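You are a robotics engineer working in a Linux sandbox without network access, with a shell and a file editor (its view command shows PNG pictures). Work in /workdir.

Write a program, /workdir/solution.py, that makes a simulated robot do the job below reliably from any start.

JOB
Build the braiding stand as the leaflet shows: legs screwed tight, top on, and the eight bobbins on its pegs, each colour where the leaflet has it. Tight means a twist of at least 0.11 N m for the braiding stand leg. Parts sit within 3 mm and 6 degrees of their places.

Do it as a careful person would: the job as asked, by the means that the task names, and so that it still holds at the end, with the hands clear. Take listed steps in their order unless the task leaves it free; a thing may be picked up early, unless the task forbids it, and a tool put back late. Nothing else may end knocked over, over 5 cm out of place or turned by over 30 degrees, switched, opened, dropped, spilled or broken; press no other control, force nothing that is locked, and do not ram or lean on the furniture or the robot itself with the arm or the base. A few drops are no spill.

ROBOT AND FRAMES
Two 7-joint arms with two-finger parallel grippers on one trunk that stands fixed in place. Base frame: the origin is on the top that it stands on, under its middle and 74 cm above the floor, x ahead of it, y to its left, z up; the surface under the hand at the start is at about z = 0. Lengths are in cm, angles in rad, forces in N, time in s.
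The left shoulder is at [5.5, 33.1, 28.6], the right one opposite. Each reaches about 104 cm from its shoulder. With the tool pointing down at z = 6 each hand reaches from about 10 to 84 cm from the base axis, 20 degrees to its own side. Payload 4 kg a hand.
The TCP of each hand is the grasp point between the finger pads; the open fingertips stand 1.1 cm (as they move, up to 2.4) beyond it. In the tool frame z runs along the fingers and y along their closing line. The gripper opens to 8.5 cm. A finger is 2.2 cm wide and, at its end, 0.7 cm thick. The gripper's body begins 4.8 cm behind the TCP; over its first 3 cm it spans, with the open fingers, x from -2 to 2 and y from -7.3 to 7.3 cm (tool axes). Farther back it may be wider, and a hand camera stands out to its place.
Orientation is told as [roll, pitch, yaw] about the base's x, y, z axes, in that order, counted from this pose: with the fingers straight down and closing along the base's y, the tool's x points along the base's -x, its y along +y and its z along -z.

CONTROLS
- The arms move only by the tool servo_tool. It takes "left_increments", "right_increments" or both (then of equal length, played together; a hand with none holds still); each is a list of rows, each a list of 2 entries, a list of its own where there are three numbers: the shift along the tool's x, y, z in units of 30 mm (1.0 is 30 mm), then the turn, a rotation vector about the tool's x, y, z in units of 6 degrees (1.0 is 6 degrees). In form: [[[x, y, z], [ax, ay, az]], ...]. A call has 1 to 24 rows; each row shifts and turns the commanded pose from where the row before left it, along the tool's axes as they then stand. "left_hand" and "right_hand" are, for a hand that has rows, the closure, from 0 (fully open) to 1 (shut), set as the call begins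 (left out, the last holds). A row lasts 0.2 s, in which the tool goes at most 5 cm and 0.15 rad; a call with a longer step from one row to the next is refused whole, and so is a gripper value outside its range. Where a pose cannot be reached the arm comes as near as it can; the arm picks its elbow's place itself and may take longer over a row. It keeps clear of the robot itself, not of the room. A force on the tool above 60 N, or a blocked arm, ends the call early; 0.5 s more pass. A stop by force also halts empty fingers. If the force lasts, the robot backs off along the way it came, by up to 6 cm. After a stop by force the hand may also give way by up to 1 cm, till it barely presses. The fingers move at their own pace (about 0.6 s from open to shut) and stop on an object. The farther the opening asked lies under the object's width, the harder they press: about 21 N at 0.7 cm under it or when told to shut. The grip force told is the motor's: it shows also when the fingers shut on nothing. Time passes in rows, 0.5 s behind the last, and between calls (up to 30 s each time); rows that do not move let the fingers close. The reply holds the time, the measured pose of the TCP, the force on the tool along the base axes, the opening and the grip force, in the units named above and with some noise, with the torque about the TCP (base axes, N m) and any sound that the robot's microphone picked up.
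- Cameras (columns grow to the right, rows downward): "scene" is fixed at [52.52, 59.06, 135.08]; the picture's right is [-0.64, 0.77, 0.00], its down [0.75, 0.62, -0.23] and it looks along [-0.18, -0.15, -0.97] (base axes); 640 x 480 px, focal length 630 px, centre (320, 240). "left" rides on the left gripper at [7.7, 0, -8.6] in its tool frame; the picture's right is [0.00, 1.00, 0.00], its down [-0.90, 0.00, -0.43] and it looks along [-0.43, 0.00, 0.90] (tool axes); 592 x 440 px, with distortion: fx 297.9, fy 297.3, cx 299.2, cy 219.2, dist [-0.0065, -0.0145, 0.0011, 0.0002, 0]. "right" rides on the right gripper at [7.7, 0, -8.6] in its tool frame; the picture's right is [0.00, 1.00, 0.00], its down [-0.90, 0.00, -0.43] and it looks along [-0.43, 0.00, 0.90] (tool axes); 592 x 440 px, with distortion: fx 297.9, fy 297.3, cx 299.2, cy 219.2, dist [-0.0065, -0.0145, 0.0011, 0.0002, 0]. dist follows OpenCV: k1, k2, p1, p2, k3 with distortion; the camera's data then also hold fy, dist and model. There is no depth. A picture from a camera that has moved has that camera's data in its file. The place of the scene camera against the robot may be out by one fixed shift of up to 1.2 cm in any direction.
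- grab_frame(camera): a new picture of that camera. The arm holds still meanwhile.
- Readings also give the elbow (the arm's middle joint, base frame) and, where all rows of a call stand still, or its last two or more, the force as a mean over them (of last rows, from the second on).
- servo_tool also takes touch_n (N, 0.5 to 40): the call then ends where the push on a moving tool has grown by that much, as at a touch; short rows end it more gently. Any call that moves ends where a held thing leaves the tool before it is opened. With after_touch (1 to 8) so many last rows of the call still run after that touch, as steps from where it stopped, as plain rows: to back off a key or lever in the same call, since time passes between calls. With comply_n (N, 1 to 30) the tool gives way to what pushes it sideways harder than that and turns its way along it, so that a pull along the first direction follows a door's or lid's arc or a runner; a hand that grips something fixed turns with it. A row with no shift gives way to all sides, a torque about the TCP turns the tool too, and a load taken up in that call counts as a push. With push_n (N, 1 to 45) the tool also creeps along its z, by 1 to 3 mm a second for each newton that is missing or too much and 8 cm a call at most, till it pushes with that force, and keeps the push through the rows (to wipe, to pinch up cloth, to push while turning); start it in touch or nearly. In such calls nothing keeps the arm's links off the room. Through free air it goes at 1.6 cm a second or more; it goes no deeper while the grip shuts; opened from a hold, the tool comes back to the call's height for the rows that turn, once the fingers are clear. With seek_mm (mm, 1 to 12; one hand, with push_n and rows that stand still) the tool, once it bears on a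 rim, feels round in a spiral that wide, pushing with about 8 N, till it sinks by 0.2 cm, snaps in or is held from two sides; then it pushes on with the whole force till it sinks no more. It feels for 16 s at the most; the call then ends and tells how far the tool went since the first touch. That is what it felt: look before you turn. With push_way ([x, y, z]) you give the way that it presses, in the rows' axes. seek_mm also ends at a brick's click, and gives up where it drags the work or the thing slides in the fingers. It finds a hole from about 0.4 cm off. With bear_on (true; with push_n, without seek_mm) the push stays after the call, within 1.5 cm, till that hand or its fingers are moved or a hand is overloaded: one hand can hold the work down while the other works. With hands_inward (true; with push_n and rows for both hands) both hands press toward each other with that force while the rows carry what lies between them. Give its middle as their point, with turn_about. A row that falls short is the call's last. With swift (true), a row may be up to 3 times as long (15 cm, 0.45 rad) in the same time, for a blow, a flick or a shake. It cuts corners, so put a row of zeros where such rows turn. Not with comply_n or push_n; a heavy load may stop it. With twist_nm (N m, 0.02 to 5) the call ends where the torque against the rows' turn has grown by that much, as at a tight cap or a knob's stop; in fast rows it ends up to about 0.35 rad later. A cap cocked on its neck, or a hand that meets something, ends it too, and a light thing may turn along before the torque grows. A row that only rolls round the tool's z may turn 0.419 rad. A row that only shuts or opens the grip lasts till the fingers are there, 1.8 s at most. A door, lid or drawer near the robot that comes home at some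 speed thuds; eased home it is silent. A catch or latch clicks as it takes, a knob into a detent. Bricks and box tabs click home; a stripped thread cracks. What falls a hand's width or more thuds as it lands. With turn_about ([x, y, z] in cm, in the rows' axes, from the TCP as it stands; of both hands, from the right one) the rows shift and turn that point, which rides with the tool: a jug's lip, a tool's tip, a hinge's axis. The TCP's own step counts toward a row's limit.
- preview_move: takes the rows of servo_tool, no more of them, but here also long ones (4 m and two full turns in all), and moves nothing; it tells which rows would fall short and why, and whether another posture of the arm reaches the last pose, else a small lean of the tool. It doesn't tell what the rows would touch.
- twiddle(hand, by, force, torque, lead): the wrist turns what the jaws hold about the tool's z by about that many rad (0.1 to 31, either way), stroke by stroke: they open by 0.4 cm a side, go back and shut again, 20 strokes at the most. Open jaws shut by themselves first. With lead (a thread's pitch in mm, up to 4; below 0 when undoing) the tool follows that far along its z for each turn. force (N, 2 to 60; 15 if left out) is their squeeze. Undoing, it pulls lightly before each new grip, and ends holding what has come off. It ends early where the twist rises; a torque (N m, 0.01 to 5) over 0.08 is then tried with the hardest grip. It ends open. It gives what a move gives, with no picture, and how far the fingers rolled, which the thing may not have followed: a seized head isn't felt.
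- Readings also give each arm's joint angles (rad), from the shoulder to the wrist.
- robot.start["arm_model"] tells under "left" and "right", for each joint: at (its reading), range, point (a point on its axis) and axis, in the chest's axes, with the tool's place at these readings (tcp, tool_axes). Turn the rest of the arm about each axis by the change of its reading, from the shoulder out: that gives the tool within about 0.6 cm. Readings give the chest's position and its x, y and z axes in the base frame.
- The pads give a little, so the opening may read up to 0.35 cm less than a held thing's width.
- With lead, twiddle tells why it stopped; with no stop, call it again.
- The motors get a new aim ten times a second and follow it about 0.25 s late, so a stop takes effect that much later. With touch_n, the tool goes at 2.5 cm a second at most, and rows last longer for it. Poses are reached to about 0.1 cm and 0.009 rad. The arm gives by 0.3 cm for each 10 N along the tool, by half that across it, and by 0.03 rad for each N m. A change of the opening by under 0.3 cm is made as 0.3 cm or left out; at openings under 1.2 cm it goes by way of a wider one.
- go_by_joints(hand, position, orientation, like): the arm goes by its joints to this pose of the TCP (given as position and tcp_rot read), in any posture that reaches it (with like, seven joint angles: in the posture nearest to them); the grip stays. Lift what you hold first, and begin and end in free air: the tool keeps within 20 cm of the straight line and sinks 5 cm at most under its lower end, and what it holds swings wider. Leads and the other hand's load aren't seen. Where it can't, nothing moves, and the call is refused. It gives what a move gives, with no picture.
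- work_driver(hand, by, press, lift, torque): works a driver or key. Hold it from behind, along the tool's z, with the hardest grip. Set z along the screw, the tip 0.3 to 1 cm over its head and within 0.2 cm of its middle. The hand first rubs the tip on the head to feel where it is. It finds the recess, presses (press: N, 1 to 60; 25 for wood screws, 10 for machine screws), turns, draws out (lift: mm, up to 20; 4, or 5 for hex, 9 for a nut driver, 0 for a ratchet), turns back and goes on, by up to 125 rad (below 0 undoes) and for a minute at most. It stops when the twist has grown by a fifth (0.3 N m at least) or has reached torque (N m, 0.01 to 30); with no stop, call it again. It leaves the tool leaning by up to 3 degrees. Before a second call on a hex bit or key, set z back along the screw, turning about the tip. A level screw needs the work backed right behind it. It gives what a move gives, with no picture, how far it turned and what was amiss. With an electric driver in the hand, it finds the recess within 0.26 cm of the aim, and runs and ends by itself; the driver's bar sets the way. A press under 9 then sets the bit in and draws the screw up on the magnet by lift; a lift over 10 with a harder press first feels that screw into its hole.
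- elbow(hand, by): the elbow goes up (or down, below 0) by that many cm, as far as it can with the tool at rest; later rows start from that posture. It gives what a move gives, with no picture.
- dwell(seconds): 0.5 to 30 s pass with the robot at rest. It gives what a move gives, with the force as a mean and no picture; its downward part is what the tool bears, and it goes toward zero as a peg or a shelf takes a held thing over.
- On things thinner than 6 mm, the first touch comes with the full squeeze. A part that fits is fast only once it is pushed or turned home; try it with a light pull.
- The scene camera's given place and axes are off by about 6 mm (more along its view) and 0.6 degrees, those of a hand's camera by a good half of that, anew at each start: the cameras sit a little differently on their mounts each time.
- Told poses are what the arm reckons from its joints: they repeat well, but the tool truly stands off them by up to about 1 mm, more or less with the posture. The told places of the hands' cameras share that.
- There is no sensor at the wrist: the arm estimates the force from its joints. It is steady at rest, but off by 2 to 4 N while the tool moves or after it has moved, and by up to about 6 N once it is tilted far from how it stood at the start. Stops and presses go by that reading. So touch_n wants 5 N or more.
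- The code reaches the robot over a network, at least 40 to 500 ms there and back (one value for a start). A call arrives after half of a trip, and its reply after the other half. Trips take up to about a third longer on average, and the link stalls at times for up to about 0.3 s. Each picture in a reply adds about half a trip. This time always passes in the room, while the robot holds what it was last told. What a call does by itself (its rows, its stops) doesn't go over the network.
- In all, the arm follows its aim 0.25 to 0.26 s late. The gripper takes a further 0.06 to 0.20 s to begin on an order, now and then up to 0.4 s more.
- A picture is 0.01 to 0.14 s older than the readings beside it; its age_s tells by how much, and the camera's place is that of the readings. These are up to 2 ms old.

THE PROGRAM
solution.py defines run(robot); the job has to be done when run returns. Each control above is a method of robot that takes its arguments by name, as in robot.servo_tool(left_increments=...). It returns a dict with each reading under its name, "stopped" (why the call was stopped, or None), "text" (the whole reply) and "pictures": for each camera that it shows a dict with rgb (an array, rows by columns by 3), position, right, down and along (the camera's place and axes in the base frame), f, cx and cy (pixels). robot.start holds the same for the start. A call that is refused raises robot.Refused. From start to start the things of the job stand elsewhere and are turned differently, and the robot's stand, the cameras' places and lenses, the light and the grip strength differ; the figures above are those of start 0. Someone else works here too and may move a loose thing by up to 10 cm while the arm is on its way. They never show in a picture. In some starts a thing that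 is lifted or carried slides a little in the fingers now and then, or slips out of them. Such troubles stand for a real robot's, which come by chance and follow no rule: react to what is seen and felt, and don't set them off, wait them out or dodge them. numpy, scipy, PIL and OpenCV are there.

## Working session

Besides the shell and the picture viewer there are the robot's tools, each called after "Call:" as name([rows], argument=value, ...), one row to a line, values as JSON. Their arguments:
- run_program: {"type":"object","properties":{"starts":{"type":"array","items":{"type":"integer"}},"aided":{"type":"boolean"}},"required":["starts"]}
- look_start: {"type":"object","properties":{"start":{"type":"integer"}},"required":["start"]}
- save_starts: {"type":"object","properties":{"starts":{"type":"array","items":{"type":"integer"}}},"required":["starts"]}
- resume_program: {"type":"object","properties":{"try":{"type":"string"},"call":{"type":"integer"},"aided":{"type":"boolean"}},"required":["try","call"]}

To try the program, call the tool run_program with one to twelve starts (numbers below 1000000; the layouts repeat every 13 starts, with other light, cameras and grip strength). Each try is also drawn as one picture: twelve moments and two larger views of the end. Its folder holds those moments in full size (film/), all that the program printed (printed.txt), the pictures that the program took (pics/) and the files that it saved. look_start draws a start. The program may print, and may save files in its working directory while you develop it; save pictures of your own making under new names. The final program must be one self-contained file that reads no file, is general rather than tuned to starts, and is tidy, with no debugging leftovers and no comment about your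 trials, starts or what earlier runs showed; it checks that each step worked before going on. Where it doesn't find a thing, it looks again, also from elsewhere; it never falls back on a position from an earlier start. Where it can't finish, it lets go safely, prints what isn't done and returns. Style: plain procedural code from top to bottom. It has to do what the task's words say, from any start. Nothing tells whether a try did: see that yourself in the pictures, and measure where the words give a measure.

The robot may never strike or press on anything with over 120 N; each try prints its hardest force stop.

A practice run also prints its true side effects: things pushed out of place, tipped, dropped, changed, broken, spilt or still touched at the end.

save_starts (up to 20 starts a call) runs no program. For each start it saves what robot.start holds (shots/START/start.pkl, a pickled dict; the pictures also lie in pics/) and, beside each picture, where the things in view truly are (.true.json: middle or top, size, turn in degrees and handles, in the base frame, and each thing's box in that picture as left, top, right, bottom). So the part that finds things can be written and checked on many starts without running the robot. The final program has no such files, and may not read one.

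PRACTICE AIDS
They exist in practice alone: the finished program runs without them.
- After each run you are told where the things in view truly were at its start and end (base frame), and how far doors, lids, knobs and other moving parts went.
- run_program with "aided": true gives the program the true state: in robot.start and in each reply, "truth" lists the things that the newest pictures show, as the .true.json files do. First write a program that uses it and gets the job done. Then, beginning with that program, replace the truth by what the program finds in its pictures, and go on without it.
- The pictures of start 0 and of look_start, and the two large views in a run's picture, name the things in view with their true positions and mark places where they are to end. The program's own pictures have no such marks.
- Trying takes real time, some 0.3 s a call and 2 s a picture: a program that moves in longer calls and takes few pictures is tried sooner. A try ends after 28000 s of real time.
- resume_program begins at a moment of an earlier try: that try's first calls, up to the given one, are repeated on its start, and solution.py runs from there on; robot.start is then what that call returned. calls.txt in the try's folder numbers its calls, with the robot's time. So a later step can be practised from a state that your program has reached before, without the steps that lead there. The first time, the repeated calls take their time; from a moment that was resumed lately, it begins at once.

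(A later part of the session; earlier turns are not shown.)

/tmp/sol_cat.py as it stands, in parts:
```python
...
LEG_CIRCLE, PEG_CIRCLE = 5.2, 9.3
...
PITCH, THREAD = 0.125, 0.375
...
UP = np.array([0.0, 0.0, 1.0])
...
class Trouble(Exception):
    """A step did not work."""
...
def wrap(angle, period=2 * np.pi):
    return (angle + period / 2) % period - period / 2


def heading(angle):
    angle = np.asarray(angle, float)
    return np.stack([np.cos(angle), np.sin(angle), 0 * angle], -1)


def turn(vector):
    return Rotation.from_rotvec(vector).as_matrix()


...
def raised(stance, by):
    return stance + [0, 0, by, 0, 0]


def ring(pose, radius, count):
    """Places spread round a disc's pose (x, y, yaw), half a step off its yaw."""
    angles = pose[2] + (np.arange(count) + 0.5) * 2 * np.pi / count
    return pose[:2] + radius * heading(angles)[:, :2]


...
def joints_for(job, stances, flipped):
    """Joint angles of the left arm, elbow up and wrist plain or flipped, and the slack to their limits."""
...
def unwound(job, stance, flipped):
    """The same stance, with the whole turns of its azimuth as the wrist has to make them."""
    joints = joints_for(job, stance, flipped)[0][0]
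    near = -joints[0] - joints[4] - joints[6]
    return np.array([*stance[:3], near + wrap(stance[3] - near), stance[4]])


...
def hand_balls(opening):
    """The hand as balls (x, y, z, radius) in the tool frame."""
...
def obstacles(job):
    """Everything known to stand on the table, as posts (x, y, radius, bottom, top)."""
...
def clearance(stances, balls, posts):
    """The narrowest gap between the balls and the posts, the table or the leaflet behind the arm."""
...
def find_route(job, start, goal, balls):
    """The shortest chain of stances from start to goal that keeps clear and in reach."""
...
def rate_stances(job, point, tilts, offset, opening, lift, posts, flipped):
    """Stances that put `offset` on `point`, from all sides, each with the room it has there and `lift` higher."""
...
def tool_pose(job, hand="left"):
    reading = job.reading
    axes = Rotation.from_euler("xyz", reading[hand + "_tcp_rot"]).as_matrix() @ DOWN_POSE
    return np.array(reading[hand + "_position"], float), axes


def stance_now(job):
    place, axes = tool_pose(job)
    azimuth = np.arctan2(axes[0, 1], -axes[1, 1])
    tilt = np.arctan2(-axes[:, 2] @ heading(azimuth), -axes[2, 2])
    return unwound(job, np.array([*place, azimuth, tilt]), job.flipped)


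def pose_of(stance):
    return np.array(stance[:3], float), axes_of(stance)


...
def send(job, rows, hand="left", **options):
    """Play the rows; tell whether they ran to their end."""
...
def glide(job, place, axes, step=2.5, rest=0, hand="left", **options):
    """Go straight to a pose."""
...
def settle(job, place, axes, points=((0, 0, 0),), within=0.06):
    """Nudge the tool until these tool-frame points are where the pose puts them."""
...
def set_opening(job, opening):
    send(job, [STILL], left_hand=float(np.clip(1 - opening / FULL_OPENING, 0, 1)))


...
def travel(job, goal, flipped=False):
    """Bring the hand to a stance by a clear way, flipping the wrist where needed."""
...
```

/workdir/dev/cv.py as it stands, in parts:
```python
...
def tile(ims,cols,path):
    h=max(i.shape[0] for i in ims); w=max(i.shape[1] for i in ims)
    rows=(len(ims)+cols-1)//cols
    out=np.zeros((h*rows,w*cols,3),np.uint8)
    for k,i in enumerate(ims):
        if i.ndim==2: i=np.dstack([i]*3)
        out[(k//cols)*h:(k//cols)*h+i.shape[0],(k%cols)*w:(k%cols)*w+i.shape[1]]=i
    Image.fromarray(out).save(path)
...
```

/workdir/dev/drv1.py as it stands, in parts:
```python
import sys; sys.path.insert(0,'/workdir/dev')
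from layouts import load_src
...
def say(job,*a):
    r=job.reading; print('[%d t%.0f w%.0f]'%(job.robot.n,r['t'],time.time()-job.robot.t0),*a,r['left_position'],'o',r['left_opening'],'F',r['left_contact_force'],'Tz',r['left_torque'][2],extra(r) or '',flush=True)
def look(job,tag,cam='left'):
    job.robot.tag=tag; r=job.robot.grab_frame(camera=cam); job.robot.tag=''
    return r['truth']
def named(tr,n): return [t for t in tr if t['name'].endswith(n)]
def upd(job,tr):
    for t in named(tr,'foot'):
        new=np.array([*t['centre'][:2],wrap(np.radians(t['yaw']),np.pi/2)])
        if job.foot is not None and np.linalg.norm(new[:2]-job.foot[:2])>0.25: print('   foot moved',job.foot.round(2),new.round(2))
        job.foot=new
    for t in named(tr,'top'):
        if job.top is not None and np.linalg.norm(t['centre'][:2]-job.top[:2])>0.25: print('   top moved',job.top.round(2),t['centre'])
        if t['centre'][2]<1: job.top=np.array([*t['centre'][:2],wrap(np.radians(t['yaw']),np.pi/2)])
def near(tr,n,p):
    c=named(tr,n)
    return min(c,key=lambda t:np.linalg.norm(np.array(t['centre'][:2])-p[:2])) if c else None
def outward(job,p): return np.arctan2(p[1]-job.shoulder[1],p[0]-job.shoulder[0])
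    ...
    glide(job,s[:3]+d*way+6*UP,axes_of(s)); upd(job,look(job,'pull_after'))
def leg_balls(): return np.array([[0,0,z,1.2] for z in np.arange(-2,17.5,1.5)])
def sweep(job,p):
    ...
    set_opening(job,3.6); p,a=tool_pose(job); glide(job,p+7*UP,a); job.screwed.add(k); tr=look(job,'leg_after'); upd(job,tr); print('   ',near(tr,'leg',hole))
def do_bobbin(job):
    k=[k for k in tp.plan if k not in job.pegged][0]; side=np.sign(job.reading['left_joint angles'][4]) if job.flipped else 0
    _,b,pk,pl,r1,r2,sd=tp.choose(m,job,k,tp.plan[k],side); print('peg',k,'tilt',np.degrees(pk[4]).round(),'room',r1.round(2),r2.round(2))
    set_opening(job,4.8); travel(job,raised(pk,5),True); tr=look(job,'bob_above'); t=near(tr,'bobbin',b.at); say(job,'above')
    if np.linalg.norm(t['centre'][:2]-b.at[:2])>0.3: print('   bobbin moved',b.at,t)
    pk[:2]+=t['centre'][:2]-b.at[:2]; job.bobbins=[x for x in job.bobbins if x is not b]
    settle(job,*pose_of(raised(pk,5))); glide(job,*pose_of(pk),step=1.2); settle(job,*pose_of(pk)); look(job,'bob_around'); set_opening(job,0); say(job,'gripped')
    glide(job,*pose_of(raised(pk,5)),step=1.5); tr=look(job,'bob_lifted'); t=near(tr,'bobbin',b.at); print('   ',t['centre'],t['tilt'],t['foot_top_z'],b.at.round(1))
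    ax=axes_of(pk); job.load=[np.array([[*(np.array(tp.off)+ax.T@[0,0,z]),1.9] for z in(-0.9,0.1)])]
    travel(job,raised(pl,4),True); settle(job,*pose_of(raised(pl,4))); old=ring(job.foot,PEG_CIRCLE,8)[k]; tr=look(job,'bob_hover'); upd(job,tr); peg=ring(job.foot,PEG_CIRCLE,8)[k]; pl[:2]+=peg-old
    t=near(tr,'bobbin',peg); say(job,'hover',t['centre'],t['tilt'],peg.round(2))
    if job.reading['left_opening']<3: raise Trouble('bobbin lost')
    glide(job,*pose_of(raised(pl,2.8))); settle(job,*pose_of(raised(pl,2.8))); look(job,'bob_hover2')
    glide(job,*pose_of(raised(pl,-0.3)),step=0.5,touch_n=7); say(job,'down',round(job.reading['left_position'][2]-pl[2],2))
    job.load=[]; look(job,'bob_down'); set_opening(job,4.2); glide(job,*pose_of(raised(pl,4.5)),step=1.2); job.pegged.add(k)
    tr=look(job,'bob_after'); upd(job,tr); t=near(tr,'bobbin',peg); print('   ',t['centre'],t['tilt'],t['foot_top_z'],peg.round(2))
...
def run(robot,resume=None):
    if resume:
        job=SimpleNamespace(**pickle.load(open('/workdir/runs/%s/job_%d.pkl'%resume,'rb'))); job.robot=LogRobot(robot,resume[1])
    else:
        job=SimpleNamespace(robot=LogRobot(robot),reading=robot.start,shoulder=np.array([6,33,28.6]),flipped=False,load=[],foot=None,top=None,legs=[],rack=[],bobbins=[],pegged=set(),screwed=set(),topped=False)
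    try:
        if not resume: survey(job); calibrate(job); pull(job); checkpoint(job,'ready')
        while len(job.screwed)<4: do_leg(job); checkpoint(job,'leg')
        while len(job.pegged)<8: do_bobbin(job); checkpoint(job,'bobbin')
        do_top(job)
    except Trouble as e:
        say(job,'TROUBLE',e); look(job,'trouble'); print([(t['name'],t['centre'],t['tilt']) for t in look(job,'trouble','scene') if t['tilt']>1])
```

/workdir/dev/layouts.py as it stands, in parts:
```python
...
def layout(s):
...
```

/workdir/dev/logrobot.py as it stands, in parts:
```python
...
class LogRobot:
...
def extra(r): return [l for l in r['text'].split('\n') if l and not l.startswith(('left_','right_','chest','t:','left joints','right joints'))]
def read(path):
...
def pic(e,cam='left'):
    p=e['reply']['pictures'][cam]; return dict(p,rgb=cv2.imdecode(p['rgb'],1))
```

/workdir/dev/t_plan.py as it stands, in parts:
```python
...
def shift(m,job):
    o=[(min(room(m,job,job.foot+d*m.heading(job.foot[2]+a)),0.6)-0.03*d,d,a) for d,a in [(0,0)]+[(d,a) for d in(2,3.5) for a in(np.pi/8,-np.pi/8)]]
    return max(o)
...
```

```bash
cd /workdir && cut -c1-260 runs/008_start0/printed.txt | head -40; cat > dev/show.py <<'E'
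import sys; sys.path.insert(0,'/workdir/dev')
from logrobot import *; from cv import *
import re
L=read('/workdir/runs/'+sys.argv[1]); pat=sys.argv[2]; cols=int(sys.argv[3]) if len(sys.argv)>3 else 3; sc=float(sys.argv[4]) if len(sys.argv)>4 else 1
ims=[]
for e in L:
    if e['name']=='grab_frame' and (re.search(pat,e['tag'] or ' '.join(e['who'])) or re.fullmatch(pat,str(e['n']))):
        im=pic(e,e['kw']['camera'])['rgb'].copy(); im=cv2.resize(im,None,fx=sc,fy=sc,interpolation=cv2.INTER_AREA); cv2.putText(im,'%d %s'%(e['n'],e['tag'] or e['who'][1]),(4,16),0,0.55,(255,255,0),1); ims.append(im)
tile(ims[:24],cols,'/workdir/v/a.png'); print(len(ims))
E
python dev/show.py 008_start0 'survey|calib|pull_ab|leg_(ab|li|ho|af)' 4 0.75
```

```text
[2 t4 w5] parked [6.22, 67.66, 33.97] o 8.51 F [0.0, 0.3, -0.1] Tz 0.04 
[4 t8 w12] survey 0 [17.39, 57.46, 32.03] o 8.51 F [-0.7, -1.2, 1.8] Tz -0.2 
[6 t10 w17] survey 1 [30.63, 37.33, 31.97] o 8.51 F [-2.0, -1.8, 0.9] Tz 0.13 
[8 t13 w23] survey 2 [28.88, 13.66, 33.99] o 8.51 F [-0.8, -1.4, 1.4] Tz -0.02 
[10 t15 w27] survey 3 [13.4, 10.21, 36.11] o 8.51 F [-1.0, -2.5, 0.3] Tz 0.08 
4 legs
[12 t18 w33] calib 0 [26.25, 35.54, 16.11] o 8.51 F [-1.9, -1.2, 2.3] Tz 0.05 
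[14 t21 w38] calib 1 [27.43, 38.84, 19.25] o 8.51 F [-0.6, -2.1, 0.7] Tz 0.13 
[16 t24 w44] calib 2 [24.84, 40.88, 16.14] o 8.51 F [-0.8, -1.3, 4.4] Tz -0.09 
calib out of reach 3
shift 3.5 0.39269908169872414
[21 t30 w56] peg held [33.07, 41.59, 5.37] o 0.8 F [-2.8, -1.2, 0.6] Tz 0.0 
[22 t32 w60] pulled [36.21, 42.8, 5.23] o 0.8 F [-4.0, -2.9, 2.3] Tz 0.13 
   foot moved [24.5 38.   0. ] [27.5 39.3  0. ]
[25 t35 w65] == checkpoint ready [36.27, 42.88, 11.31] o 2.96 F [-0.4, -1.5, 0.5] Tz 0.01 
[34 t47 w81] gripped [13.88, 14.99, 18.48] o 2.21 F [-1.9, -2.0, 2.0] Tz 0.02 
    {'name': 'braiding stand leg', 'centre': [13.8, 15.1, 18.1], 'size': [2.2, 2.2, 20.7], 'yaw': 111.0, 'tilt': 0, 'foot_top_z': [7.8, 28.4]}
   sweep -1.8896803994591092 2.910319600540895
[40 t58 w107] hover [23.8, 42.9, 13.8] 0 [23.82 42.98] [23.76, 42.97, 21.13] o 2.21 F [-1.7, -0.2, 2.1] Tz 0.18 
[41 t60 w111] touch [23.83, 42.99, 19.16] o 2.21 F [-0.8, 0.0, 3.8] Tz 0.02 ["stopped in row 7 (left hand): the force on the tool changed by as much as was asked; the commanded pose now lies on the row's line, as far along as the tool got"]
[42 t62 w115] stroke 0.42 0.42 [23.84, 42.99, 19.15] o 2.21 F [-2.3, -1.6, 2.9] Tz 0.04 ['stopped in row 2 (left hand): the torque grew by the amount asked; the commanded pose is now the measured one']
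    [23.8, 43.0, 11.8] -79.0 [1.5, 22.1] [([27.5, 39.3, 2.3], 90.0)]
[47 t70 w131] stroke 4.81 5.23 [23.82, 42.98, 19.0] o 2.21 F [-1.6, -2.8, 0.5] Tz -0.01 
    [23.8, 43.0, 11.7] 5.0 [1.4, 22.0] [([27.5, 39.3, 2.3], 90.0)]
[52 t82 w156] stroke 4.8 10.03 [23.83, 42.95, 18.9] o 2.21 F [-2.1, -3.6, 2.3] Tz 0.0 
    [23.8, 43.0, 11.6] 90.0 [1.3, 21.9] [([27.5, 39.3, 2.3], 90.0)]
[57 t93 w177] stroke 2.12 12.15 [23.86, 43.02, 18.87] o 2.16 F [-0.9, -2.1, 0.8] Tz 0.0 ['stopped in row 6 (left hand): the torque grew by the amount asked; the commanded pose is now the measured one']
    [23.8, 43.0, 11.6] -31.0 [1.3, 21.9] [([27.5, 39.3, 2.3], 90.0)]
[62 t100 w191] stroke 1.34 13.5 [23.84, 42.94, 18.81] o 2.21 F [-1.1, -3.0, 1.6] Tz 0.1 ['stopped in row 4 (left hand): the torque grew by the amount asked; the commanded pose is now the measured one']
    [23.8, 43.0, 11.6] -108.0 [1.2, 21.9] [([27.5, 39.3, 2.3], 90.0)]
[67 t110 w212] stroke 4.8 18.3 [23.84, 43.0, 18.68] o 2.21 F [-1.9, 0.9, 2.1] Tz -0.04 
    [23.8, 43.0, 11.5] -24.0 [1.1, 21.8] [([27.5, 39.3, 2.3], 90.0)]
[72 t119 w230] stroke 0.18 18.48 [23.83, 42.99, 18.7] o 2.16 F [-2.8, -1.4, 1.2] Tz -0.06 ['stopped in row 2 (left hand): the torque grew by the amount asked; the commanded pose is now the measured one']
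    [23.8, 43.0, 11.5] -35.0 [1.1, 21.8] [([27.5, 39.3, 2.3], 90.0)]
    {'name': 'braiding stand leg', 'centre': [23.8, 43.0, 11.5], 'size': [2.2, 2.2, 20.7], 'yaw': -35.0, 'tilt': 0, 'foot_top_z': [1.1, 21.8]}
[76 t121 w236] == checkpoint leg [23.83, 42.93, 25.7] o 3.68 F [-1.9, -2.5, 0.6] Tz -0.08 
Traceback (most recent call last):
12
```

View /workdir/v/a.png

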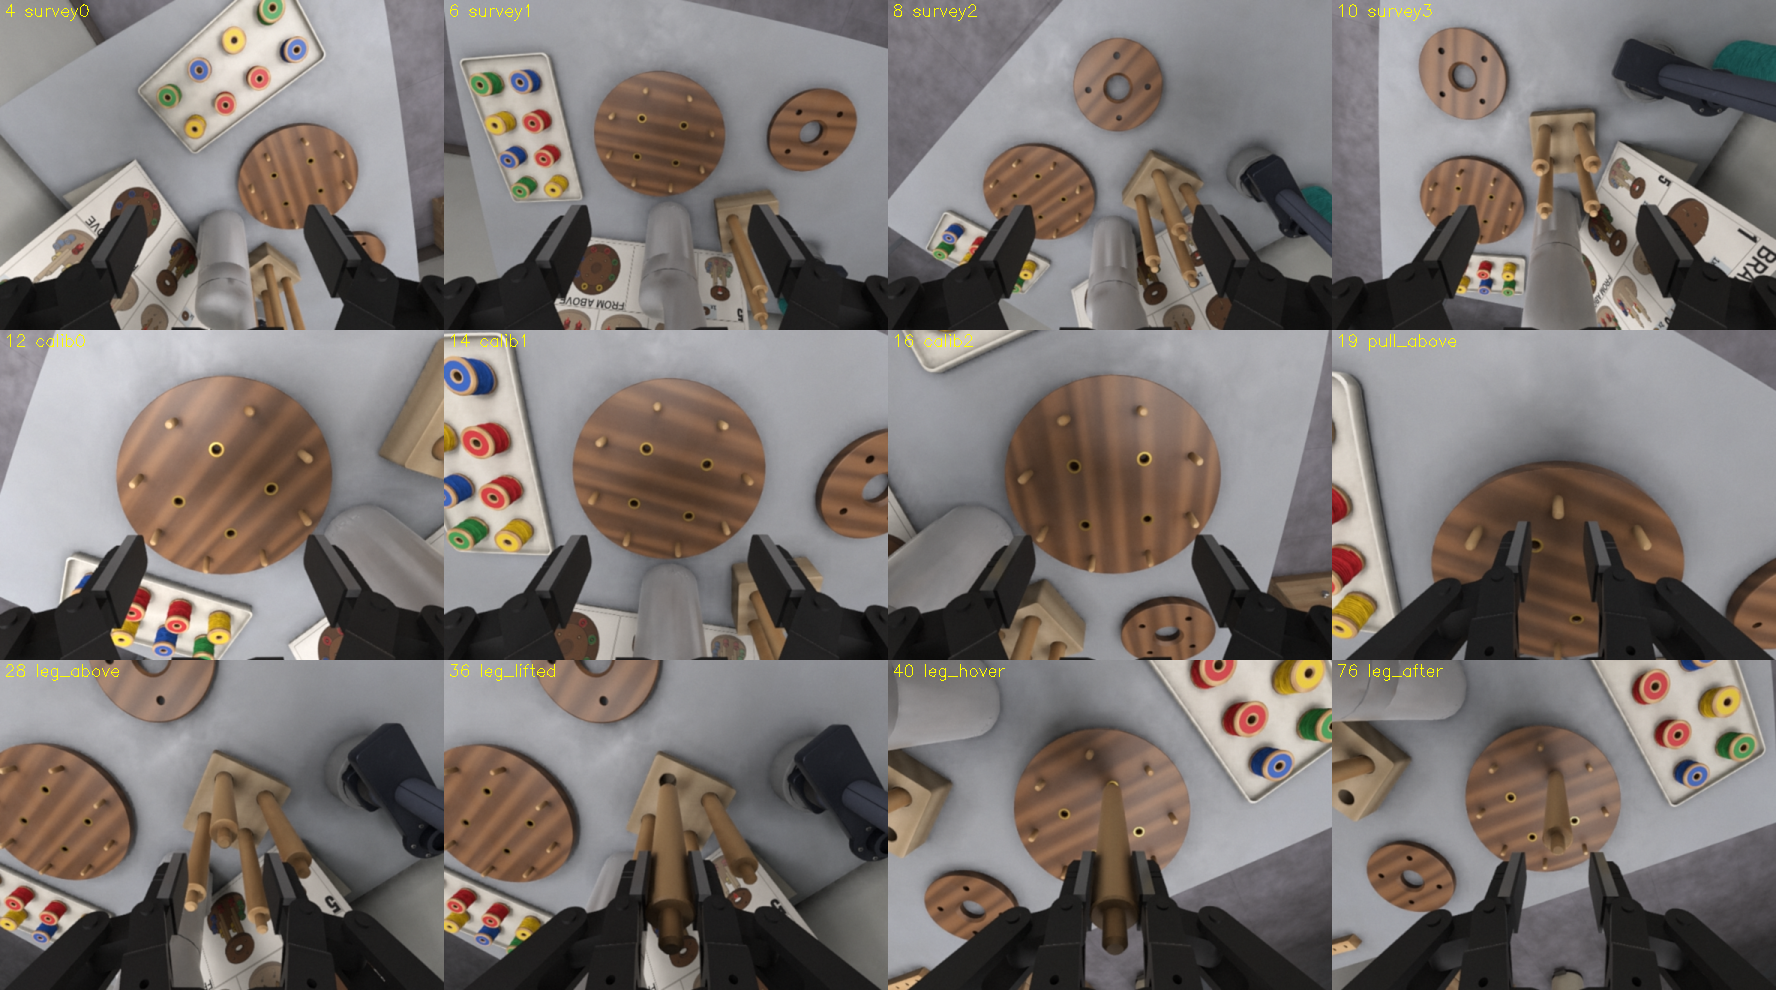

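```bash
cd /workdir && cat > dev/x1.py <<'E'
from drv1 import *
def run(robot):
    job=SimpleNamespace(robot=LogRobot(robot,72),reading=robot.start,shoulder=np.array([6,33,28.6]),flipped=False)
    def yaw():
        tr=look(job,'x'); t=near(tr,'leg',np.array([23.8,43])); return t['yaw'],[(f['centre'][:2],f['yaw']) for f in named(tr,'foot')]
    def roll(a,step,tw,y=True,rest=0):
        a0=stance_now(job)[3]; c=int(abs(a)/step+.5); kw=dict(twist_nm=tw) if tw else {}
        ok=send(job,[[[0,0,0],[0,0,a/c/np.radians(6)]]]*c+[STILL]*rest,**kw); r=job.reading
        print('roll',a,step,tw,'stop' if not ok else 'end ',round(wrap(a0-stance_now(job)[3]),2),'T',r['left_torque'],r['left_gripper_force'],yaw() if y else '',[x for x in extra(r) if 'torque grew' not in x]); return ok
    for i in range(3): roll(0.6,0.06,0.18)
    for i in range(2): roll(0.6,0.06,0.25)
    roll(0.3,0.06,0,rest=2)
    set_opening(job,3.4); print('free')
    for tw,step in((0.18,0.06),(0.18,0.12),(0.22,0.12),(0.25,0.4)):
        a=wrap(2.5-stance_now(job)[3]-2.4)+2.4; roll(-a,0.4,0,False)
        for i in range(3): roll(1.3,step,tw,False)
    roll(-2,0.4,0,False)
    job.reading=job.robot.twiddle(hand='left',by=1.0,force=40,torque=0.5,lead=1.25); say(job,'twiddle',yaw())
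E
cat > solution.py <<'E'
import sys; sys.path.insert(0,'/workdir/dev')
from x1 import run
E
```

```text
(no output)
```

Call:
resume_program(try="runs/008_start0", call=72, aided=true)

```text
start 0: the program crashed; ended at 180 s after 27 calls; force stops 0; side effects: none; picture: runs/009_start0/film.png
truly, at the start (base frame, cm): braiding stand foot middle [24.5, 38.0, 2.3], turned 90.0 degrees; braiding stand top middle [30.7, 10.9, 0.8], turned 98.0 degrees; braiding bobbin middle [16.7, 64.6, 2.1], turned 102.0 degrees; braiding bobbin middle [31.0, 61.1, 2.1], turned 142.0 degrees; braiding bobbin middle [23.1, 66.1, 2.1], turned -178.0 degrees; braiding bobbin middle [11.6, 56.8, 2.1], turned -138.0 degrees; braiding bobbin middle [29.5, 67.5, 2.1], turned -98.0 degrees; braiding bobbin middle [10.2, 63.2, 2.1], turned -58.0 degrees; braiding bobbin middle [18.1, 58.2, 2.1], turned -18.0 degrees; braiding bobbin middle [24.5, 59.6, 2.1], turned 22.0 degrees; braiding stand leg middle [13.9, 15.0, 11.1], turned 111.0 degrees; braiding stand leg middle [7.9, 12.7, 11.1], turned 111.0 degrees; braiding stand leg middle [11.5, 21.0, 11.1], turned 111.0 degrees; braiding stand leg middle [5.6, 18.7, 11.1], turned 111.0 degrees; bobbin tray middle [20.6, 62.1, 0.7], turned 102.0 degrees; swift knob middle [23.0, -25.5, 1.0], turned 90.0 degrees
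truly, at the end (base frame, cm): braiding stand foot middle [27.4, 39.3, 2.3], turned 89.0 degrees; braiding stand top middle [30.7, 10.9, 0.8], turned 98.0 degrees; braiding bobbin middle [16.7, 64.6, 2.1], turned 102.0 degrees; braiding bobbin middle [31.0, 61.1, 2.1], turned 142.0 degrees; braiding bobbin middle [23.1, 66.1, 2.1], turned -178.0 degrees; braiding bobbin middle [11.6, 56.8, 2.1], turned -138.0 degrees; braiding bobbin middle [29.5, 67.5, 2.1], turned -98.0 degrees; braiding bobbin middle [10.2, 63.2, 2.1], turned -58.0 degrees; braiding bobbin middle [18.1, 58.2, 2.1], turned -18.0 degrees; braiding bobbin middle [24.5, 59.6, 2.1], turned 22.0 degrees; braiding stand leg middle [23.8, 43.0, 11.4], turned -56.0 degrees; braiding stand leg middle [11.5, 21.0, 11.1], turned 111.0 degrees; braiding stand leg middle [5.6, 18.7, 11.1], turned 111.0 degrees; bobbin tray middle [20.6, 62.1, 0.7], turned 102.0 degrees; stand leg rack middle [9.7, 16.9, 2.2], turned 111.0 degrees; braiding stand leaflet middle [-11.6, 34.4, 13.3], turned 91.0 degrees
roll 0.6 0.06 0.18 stop 0.43 T [0.49, -0.22, -0.07] 21.1 (-55.0, [([27.5, 39.3], 90.0)]) []
roll 0.6 0.06 0.18 stop 0.02 T [0.58, -0.37, -0.1] 20.7 (-55.0, [([27.5, 39.3], 90.0)]) []
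roll 0.6 0.06 0.18 stop 0.1 T [0.43, -0.26, -0.04] 20.8 (-55.0, [([27.5, 39.3], 90.0)]) []
roll 0.6 0.06 0.25 end  0.59 T [0.29, -0.23, 0.1] 20.9 (-55.0, [([27.5, 39.3], 90.0)]) []
roll 0.6 0.06 0.25 end  0.6 T [0.33, -0.05, 0.17] 20.9 (-55.0, [([27.5, 39.3], 90.0)]) []
roll 0.3 0.06 0 end  0.3 T [0.53, -0.16, 0.21] 20.7 (-56.0, [([27.4, 39.3], 89.0)]) []
free
roll -1.818395346406207 0.4 0 end  -1.83 T [0.34, -0.13, -0.17] 0.1  []
roll 1.3 0.06 0.18 stop 1.14 T [0.22, -0.28, 0.13] 0.1  []
roll 1.3 0.06 0.18 end  1.3 T [0.5, -0.02, -0.04] 0.0  []
roll 1.3 0.06 0.18 end  1.3 T [0.26, 0.12, 0.07] 0.1  []
roll -3.7216126536131244 0.4 0 end  2.56 T [0.39, -0.11, 0.03] 0.1  []
roll 1.3 0.12 0.18 end  1.31 T [0.26, -0.2, -0.17] 0.0  []
roll 1.3 0.12 0.18 stop 0.15 T [0.45, -0.36, -0.06] 0.0  []
roll 1.3 0.12 0.18 end  1.3 T [0.08, -0.14, 0.04] 0.1  []
roll -2.7515846535524595 0.4 0 end  -2.76 T [0.42, -0.03, -0.06] 0.1  []
roll 1.3 0.12 0.22 end  1.31 T [0.39, -0.13, 0.12] 0.0  []
roll 1.3 0.12 0.22 end  1.3 T [0.34, -0.09, 0.06] 0.0  []
roll 1.3 0.12 0.22 end  1.3 T [0.35, -0.06, -0.05] 0.1  []
roll -3.903592653589793 0.4 0 end  2.37 T [0.37, 0.28, 0.07] 0.0  []
Traceback (most recent call last):
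  File "/workdir/dev/x1.py", line 16, in run
    for i in range(3): roll(1.3,step,tw,False)
                       ~~~~^^^^^^^^^^^^^^^^^^^
  File "/workdir/dev/x1.py", line 8, in roll
    ok=send(job,[[[0,0,0],[0,0,a/c/np.radians(6)]]]*c+[STILL]*rest,**kw); r=job.reading
  File "/tmp/sol_cat.py", line 267, in send
    job.reading = job.robot.servo_tool(**{hand + "_increments": rows[first:first + 24]}, **options)
                  ~~~~~~~~~~~~~~~~~~~~^^^^^^^^^^^^^^^^^^^^^^^^^^^^^^^^^^^^^^^^^^^^^^^^^^^^^^^^^^^^^
  File "/workdir/dev/logrobot.py", line 16, in call
    r=fn(**kw); s.n+=1
Refused: row 1 steps farther than a row can; nothing moved
```

```bash
cd /workdir && python - <<'E'
s=open('dev/x1.py').read()
s=s[:s.index("    for i in range(3): roll(0.6")]+'''    def tw(**kw):
        t=job.reading['t']; job.reading=job.robot.twiddle(hand='left',lead=1.25,**kw); r=job.reading; print('twiddle',kw,'dt',round(r['t']-t,1),r['left_opening'],r['stopped'],r.get('fingers rolled'),r.get('strokes'),yaw(),extra(r))
    roll(1.2,0.2,0)
    tw(by=1.0,torque=0.15,force=25)
    tw(by=1.0,torque=0.15,force=25)
    set_opening(job,0); roll(-0.8,0.2,0)
    tw(by=0.3,torque=0.15,force=25)
    tw(by=2.0,torque=0.15,force=25)
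    tw(by=1.0,torque=0.5,force=60)
'''
open('dev/x1.py','w').write(s)
E
```

```text
(no output)
```

Call:
resume_program(try="runs/008_start0", call=72, aided=true)

```text
start 0: the program ran to its end; ended at 178 s after 15 calls; force stops 0; side effects: none; picture: runs/010_start0/film.png
truly, at the start (base frame, cm): braiding stand foot middle [24.5, 38.0, 2.3], turned 90.0 degrees; braiding stand top middle [30.7, 10.9, 0.8], turned 98.0 degrees; braiding bobbin middle [16.7, 64.6, 2.1], turned 102.0 degrees; braiding bobbin middle [31.0, 61.1, 2.1], turned 142.0 degrees; braiding bobbin middle [23.1, 66.1, 2.1], turned -178.0 degrees; braiding bobbin middle [11.6, 56.8, 2.1], turned -138.0 degrees; braiding bobbin middle [29.5, 67.5, 2.1], turned -98.0 degrees; braiding bobbin middle [10.2, 63.2, 2.1], turned -58.0 degrees; braiding bobbin middle [18.1, 58.2, 2.1], turned -18.0 degrees; braiding bobbin middle [24.5, 59.6, 2.1], turned 22.0 degrees; braiding stand leg middle [13.9, 15.0, 11.1], turned 111.0 degrees; braiding stand leg middle [7.9, 12.7, 11.1], turned 111.0 degrees; braiding stand leg middle [11.5, 21.0, 11.1], turned 111.0 degrees; braiding stand leg middle [5.6, 18.7, 11.1], turned 111.0 degrees; bobbin tray middle [20.6, 62.1, 0.7], turned 102.0 degrees; swift knob middle [23.0, -25.5, 1.0], turned 90.0 degrees
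truly, at the end (base frame, cm): braiding stand foot middle [27.5, 39.3, 2.3], turned 89.0 degrees; braiding stand top middle [30.7, 10.9, 0.8], turned 98.0 degrees; braiding bobbin middle [16.7, 64.6, 2.1], turned 102.0 degrees; braiding bobbin middle [31.0, 61.1, 2.1], turned 142.0 degrees; braiding bobbin middle [23.1, 66.1, 2.1], turned -178.0 degrees; braiding bobbin middle [11.6, 56.8, 2.1], turned -138.0 degrees; braiding bobbin middle [29.5, 67.5, 2.1], turned -98.0 degrees; braiding bobbin middle [10.2, 63.2, 2.1], turned -58.0 degrees; braiding bobbin middle [18.1, 58.2, 2.1], turned -18.0 degrees; braiding bobbin middle [24.5, 59.6, 2.1], turned 22.0 degrees; braiding stand leg middle [23.9, 43.0, 11.4], turned -55.0 degrees; braiding stand leg middle [7.9, 12.7, 11.1], turned 111.0 degrees; braiding stand leg middle [11.5, 21.0, 11.1], turned 111.0 degrees; braiding stand leg middle [5.6, 18.7, 11.1], turned 111.0 degrees; bobbin tray middle [20.6, 62.1, 0.7], turned 102.0 degrees; stand leg rack middle [9.7, 16.9, 2.2], turned 111.0 degrees
roll 1.2 0.2 0 end  1.19 T [0.61, 0.21, -0.07] 21.1 (-56.0, [([27.5, 39.3], 90.0)]) []
twiddle {'by': 1.0, 'torque': 0.15, 'force': 25} dt 11.5 3.28 the twist at the wrist rose to the torque asked for 0.035 2 (-55.0, [([27.5, 39.3], 90.0)]) ['fingers rolled: 0.035', 'strokes: 2', 'stopped: the twist at the wrist rose to the torque asked for']
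twiddle {'by': 1.0, 'torque': 0.15, 'force': 25} dt 12.1 3.28 the twist at the wrist rose to the torque asked for 0.035 2 (-55.0, [([27.5, 39.3], 90.0)]) ['fingers rolled: 0.035', 'strokes: 2', 'stopped: the twist at the wrist rose to the torque asked for']
roll -0.8 0.2 0 end  -0.8 T [0.6, -0.02, -0.04] 20.9 (-42.0, [([27.5, 39.3], 90.0)]) []
twiddle {'by': 0.3, 'torque': 0.15, 'force': 25} dt 11.8 3.28 the twist at the wrist rose to the torque asked for 0.035 2 (-46.0, [([27.5, 39.3], 90.0)]) ['fingers rolled: 0.035', 'strokes: 2', 'stopped: the twist at the wrist rose to the torque asked for']
twiddle {'by': 2.0, 'torque': 0.15, 'force': 25} dt 11.5 3.28 the twist at the wrist rose to the torque asked for 0.035 2 (-51.0, [([27.5, 39.3], 90.0)]) ['fingers rolled: 0.035', 'strokes: 2', 'stopped: the twist at the wrist rose to the torque asked for']
twiddle {'by': 1.0, 'torque': 0.5, 'force': 60} dt 7.4 3.28 None 0.995 1 (-55.0, [([27.5, 39.3], 89.0)]) ['fingers rolled: 0.995', 'strokes: 1']
```

```bash
cd /workdir && python - <<'E'
s=open('dev/drv1.py').read()
a=s.index("def leg_balls"); b=s.index("def do_bobbin")
s=s[:a]+'''def leg_balls(tilt): return np.array([[z*np.sin(tilt),0,z*np.cos(tilt),1.2] for z in np.arange(-2,17.5,1.5)])
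def sweep(job,p,tilt=0):
    az=outward(job,p)+np.arange(-2.4,2.41,0.1); S=np.array([[*p,a,tilt] for a in az])
    ok=(clearance(S,hand_balls(3.4),obstacles(job))>0.7)&(joints_for(job,S,False)[1]>0)
    lo=hi=24
    while lo>0 and ok[lo-1]: lo-=1
    while hi<48 and ok[hi+1]: hi+=1
    return az[lo],az[hi]
def plan_leg(job):
    best=[]
    for leg in job.legs:
        j=copy.copy(job); j.legs=[l for l in job.legs if l is not leg]
        S,room=rate_stances(j,[*leg,18.5],np.radians([0,5,10,15,20]),(0,0,0),4.4,7,obstacles(j),False)
        if not len(S): continue
        Q=joints_for(job,S,False)[0]; sc=np.minimum(room,1.0)-0.2*abs(Q[:,6])-1.5*S[:,4]+0.03*leg[0]; i=np.argmax(sc); best.append((sc[i],leg,S[i],room[i]))
    return max(best,key=lambda b:b[0])[1:]
def do_leg(job):
    leg,s,room=plan_leg(job); tilt=s[4]; print('leg',leg,s.round(2),room)
    set_opening(job,4.4); travel(job,raised(s,7.5)); job.legs=[l for l in job.legs if l is not leg]
    tr=look(job,'leg_above'); upd(job,tr); t=near(tr,'leg',leg)
    if np.linalg.norm(t['centre'][:2]-leg)>0.25: print('   leg moved',leg,t)
    s[:2]=t['centre'][:2]; settle(job,*pose_of(raised(s,7.5))); glide(job,*pose_of(s),step=1.5); settle(job,*pose_of(s)); set_opening(job,0); say(job,'gripped')
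    glide(job,*pose_of(raised(s,7)),step=1.5); job.load=[leg_balls(tilt)]; tr=look(job,'leg_lifted'); print('   ',near(tr,'leg',leg))
    k=[k for k in (1,0,2,3) if k not in job.screwed][0]; hole=ring(job.foot,LEG_CIRCLE,4)[k]
    lo,hi=sweep(job,[*hole,18.9],tilt); out=outward(job,hole); print('   sweep',lo,hi); end=[job.load[0][-1,:3]]
    h=np.array([*hole,21.1,min(hi,out+0.6),tilt]); travel(job,raised(h,2.5)); glide(job,*pose_of(h)); settle(job,*pose_of(h),points=end)
    tr=look(job,'leg_hover'); upd(job,tr); hole=ring(job.foot,LEG_CIRCLE,4)[k]; t=near(tr,'leg',hole); say(job,'hover',t['centre'],t['tilt'],t['foot_top_z'],hole.round(2))
    if job.reading['left_opening']<1.5 or t['tilt']>1: raise Trouble('leg lost/slid')
    h[:2]=hole; settle(job,*pose_of(h),points=end)
    glide(job,*pose_of(raised(h,-2.5)),step=0.4,touch_n=6); say(job,'touch'); job.load=[]
    if job.reading['left_position'][2]>19.6: look(job,'leg_miss'); raise Trouble('missed')
    now=stance_now(job); total=min(1.2,wrap(now[3]-lo-2.4)+2.4); p,a=tool_pose(job)
    glide(job,p-0.03*UP,turn(-total*UP)@a); set_opening(job,3.4); tr=look(job,'leg_started'); upd(job,tr); print('   ',near(tr,'leg',hole))
    lo,hi=sweep(job,[*hole,18.9]); glide(job,*pose_of([*hole,19.1,now[3]-total,0]))
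    while total<20.3:
        a=wrap(hi-stance_now(job)[3]-2.4)+2.4; c=int(a/0.4)+1
        send(job,[[[0,0,0],[0,0,-a/c/np.radians(6)]]]*c); set_opening(job,0)
        a=min(hi-lo,20.4-total); c=int(a/0.4)+1
        send(job,[[[0,0,PITCH*a/c/2/np.pi/3],[0,0,a/c/np.radians(6)]]]*c); total+=a; say(job,'stroke',round(total,2))
        if total<20.3: set_opening(job,3.2)
    job.reading=job.robot.twiddle(hand='left',by=2,torque=0.15,force=25,lead=1.25); say(job,'twiddle')
    p,a=tool_pose(job); glide(job,p+7*UP,a); job.screwed.add(k); tr=look(job,'leg_after'); upd(job,tr); print('   ',near(tr,'leg',hole),job.foot)
'''+s[b:]
open('dev/drv1.py','w').write(s)
E
cat > dev/t_legs.py <<'E'
from drv1 import *
from layouts import layout
for s in range(13):
    job=layout(s); _,d,a=tp.shift(m,job); job.foot=job.foot+d*heading(job.foot[2]+a); job.flipped=False; out=[]
    for k in (1,0,2,3):
        leg,st,room=plan_leg(job); job.legs=[l for l in job.legs if l is not leg]; hole=ring(job.foot,LEG_CIRCLE,4)[k]
        lo,hi=sweep(job,[*hole,18.9],st[4]); l2,h2=sweep(job,[*hole,18.7]); o=outward(job,hole)
        h=np.array([*hole,23.6,min(hi,o+0.6),st[4]])
        try: r=find_route(job,unwound(job,raised(st,7),False),unwound(job,h,False),np.vstack([hand_balls(2.2),leg_balls(st[4])])); r='%d/z%.0f'%(len(r),max(x[2] for x in r))
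        except Trouble: r='NONE'
        out.append('t%.0f r%.1f sw%.1f/%.1f sl%.2f %s'%(np.degrees(st[4]),room,hi-lo,h2-l2,joints_for(job,[*hole,18.7,o,0],False)[1][0],r)); job.screwed.add(k)
    print(s,d,' | '.join(out))
E
cd dev && python t_legs.py
```

```text
0 3.5 t5 r1.1 sw4.8/4.8 sl0.12 3/z26 | t0 r0.9 sw4.8/4.8 sl0.28 3/z26 | t20 r1.0 sw4.0/4.8 sl0.07 2/z26 | t15 r1.0 sw4.8/4.8 sl0.24 3/z26
1 3.5 t0 r1.2 sw4.8/4.8 sl0.12 3/z26 | t0 r1.1 sw4.8/4.8 sl0.28 3/z26 | t10 r1.0 sw4.6/4.8 sl0.07 2/z26 | t10 r0.9 sw4.8/4.8 sl0.24 3/z26
2 0 t0 r1.0 sw4.8/4.8 sl0.09 3/z26 | t5 r1.0 sw4.8/4.8 sl0.26 2/z26 | t5 r1.0 sw4.8/4.8 sl0.08 2/z26 | t5 r1.2 sw4.8/4.8 sl0.25 2/z26
3 2 t5 r1.1 sw4.8/4.8 sl0.13 3/z26 | t5 r1.0 sw4.8/4.8 sl0.30 3/z26 | t20 r1.1 sw4.0/4.8 sl0.09 2/z26 | t15 r0.8 sw4.8/4.8 sl0.26 4/z26
4 2 t0 r1.1 sw4.8/4.8 sl0.11 4/z27 | t5 r1.0 sw4.8/4.8 sl0.26 2/z26 | t0 r1.1 sw4.8/4.8 sl0.05 4/z26 | t10 r1.0 sw4.8/4.8 sl0.21 2/z26
5 2 t0 r1.0 sw4.8/4.8 sl0.04 2/z26 | t0 r1.0 sw4.8/4.8 sl0.20 2/z26 | t0 r1.0 sw4.8/4.8 sl0.04 3/z26 | t5 r1.0 sw4.8/4.8 sl0.20 3/z26
6 2 t0 r1.1 sw4.8/4.8 sl0.14 3/z26 | t5 r0.9 sw4.8/4.8 sl0.31 2/z26 | t5 r1.1 sw4.8/4.8 sl0.10 3/z26 | t15 r0.9 sw4.8/4.8 sl0.28 3/z26
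7 3.5 t0 r1.0 sw4.8/4.8 sl0.12 3/z26 | t0 r1.2 sw4.8/4.8 sl0.28 3/z26 | t10 r1.0 sw4.6/4.8 sl0.07 2/z26 | t10 r1.0 sw4.8/4.8 sl0.24 3/z26
8 3.5 t0 r0.9 sw4.8/4.8 sl0.12 3/z26 | t5 r1.0 sw4.8/4.8 sl0.28 3/z26 | t15 r1.1 sw4.2/4.8 sl0.07 2/z26 | t20 r1.0 sw4.8/4.8 sl0.24 3/z26
9 3.5 t0 r1.4 sw4.8/4.8 sl0.12 3/z26 | t5 r1.1 sw4.8/4.8 sl0.28 2/z26 | t0 r1.0 sw4.8/4.8 sl0.07 3/z26 | t10 r0.9 sw4.8/4.8 sl0.24 2/z26
10 2 t0 r1.2 sw4.8/4.8 sl0.04 3/z26 | t5 r0.9 sw4.8/4.8 sl0.20 2/z26 | t10 r1.0 sw4.0/4.8 sl0.04 2/z26 | t10 r1.2 sw4.8/4.8 sl0.20 3/z26
11 3.5 t0 r1.1 sw4.8/4.8 sl0.14 3/z26 | t0 r1.1 sw4.8/4.8 sl0.32 2/z26 | t5 r1.1 sw4.8/4.8 sl0.17 2/z26 | t10 r0.9 sw4.8/4.8 sl0.35 2/z26
12 3.5 t0 r1.2 sw4.8/4.8 sl0.12 4/z26 | t5 r0.9 sw4.8/4.8 sl0.28 2/z26 | t0 r0.9 sw4.8/4.8 sl0.07 3/z26 | t15 r1.0 sw4.8/4.8 sl0.24 3/z26
```

```bash
cd /workdir && cat > solution.py <<'E'
import sys; sys.path.insert(0,'/workdir/dev')
from drv1 import run
E
```

```text
(no output)
```

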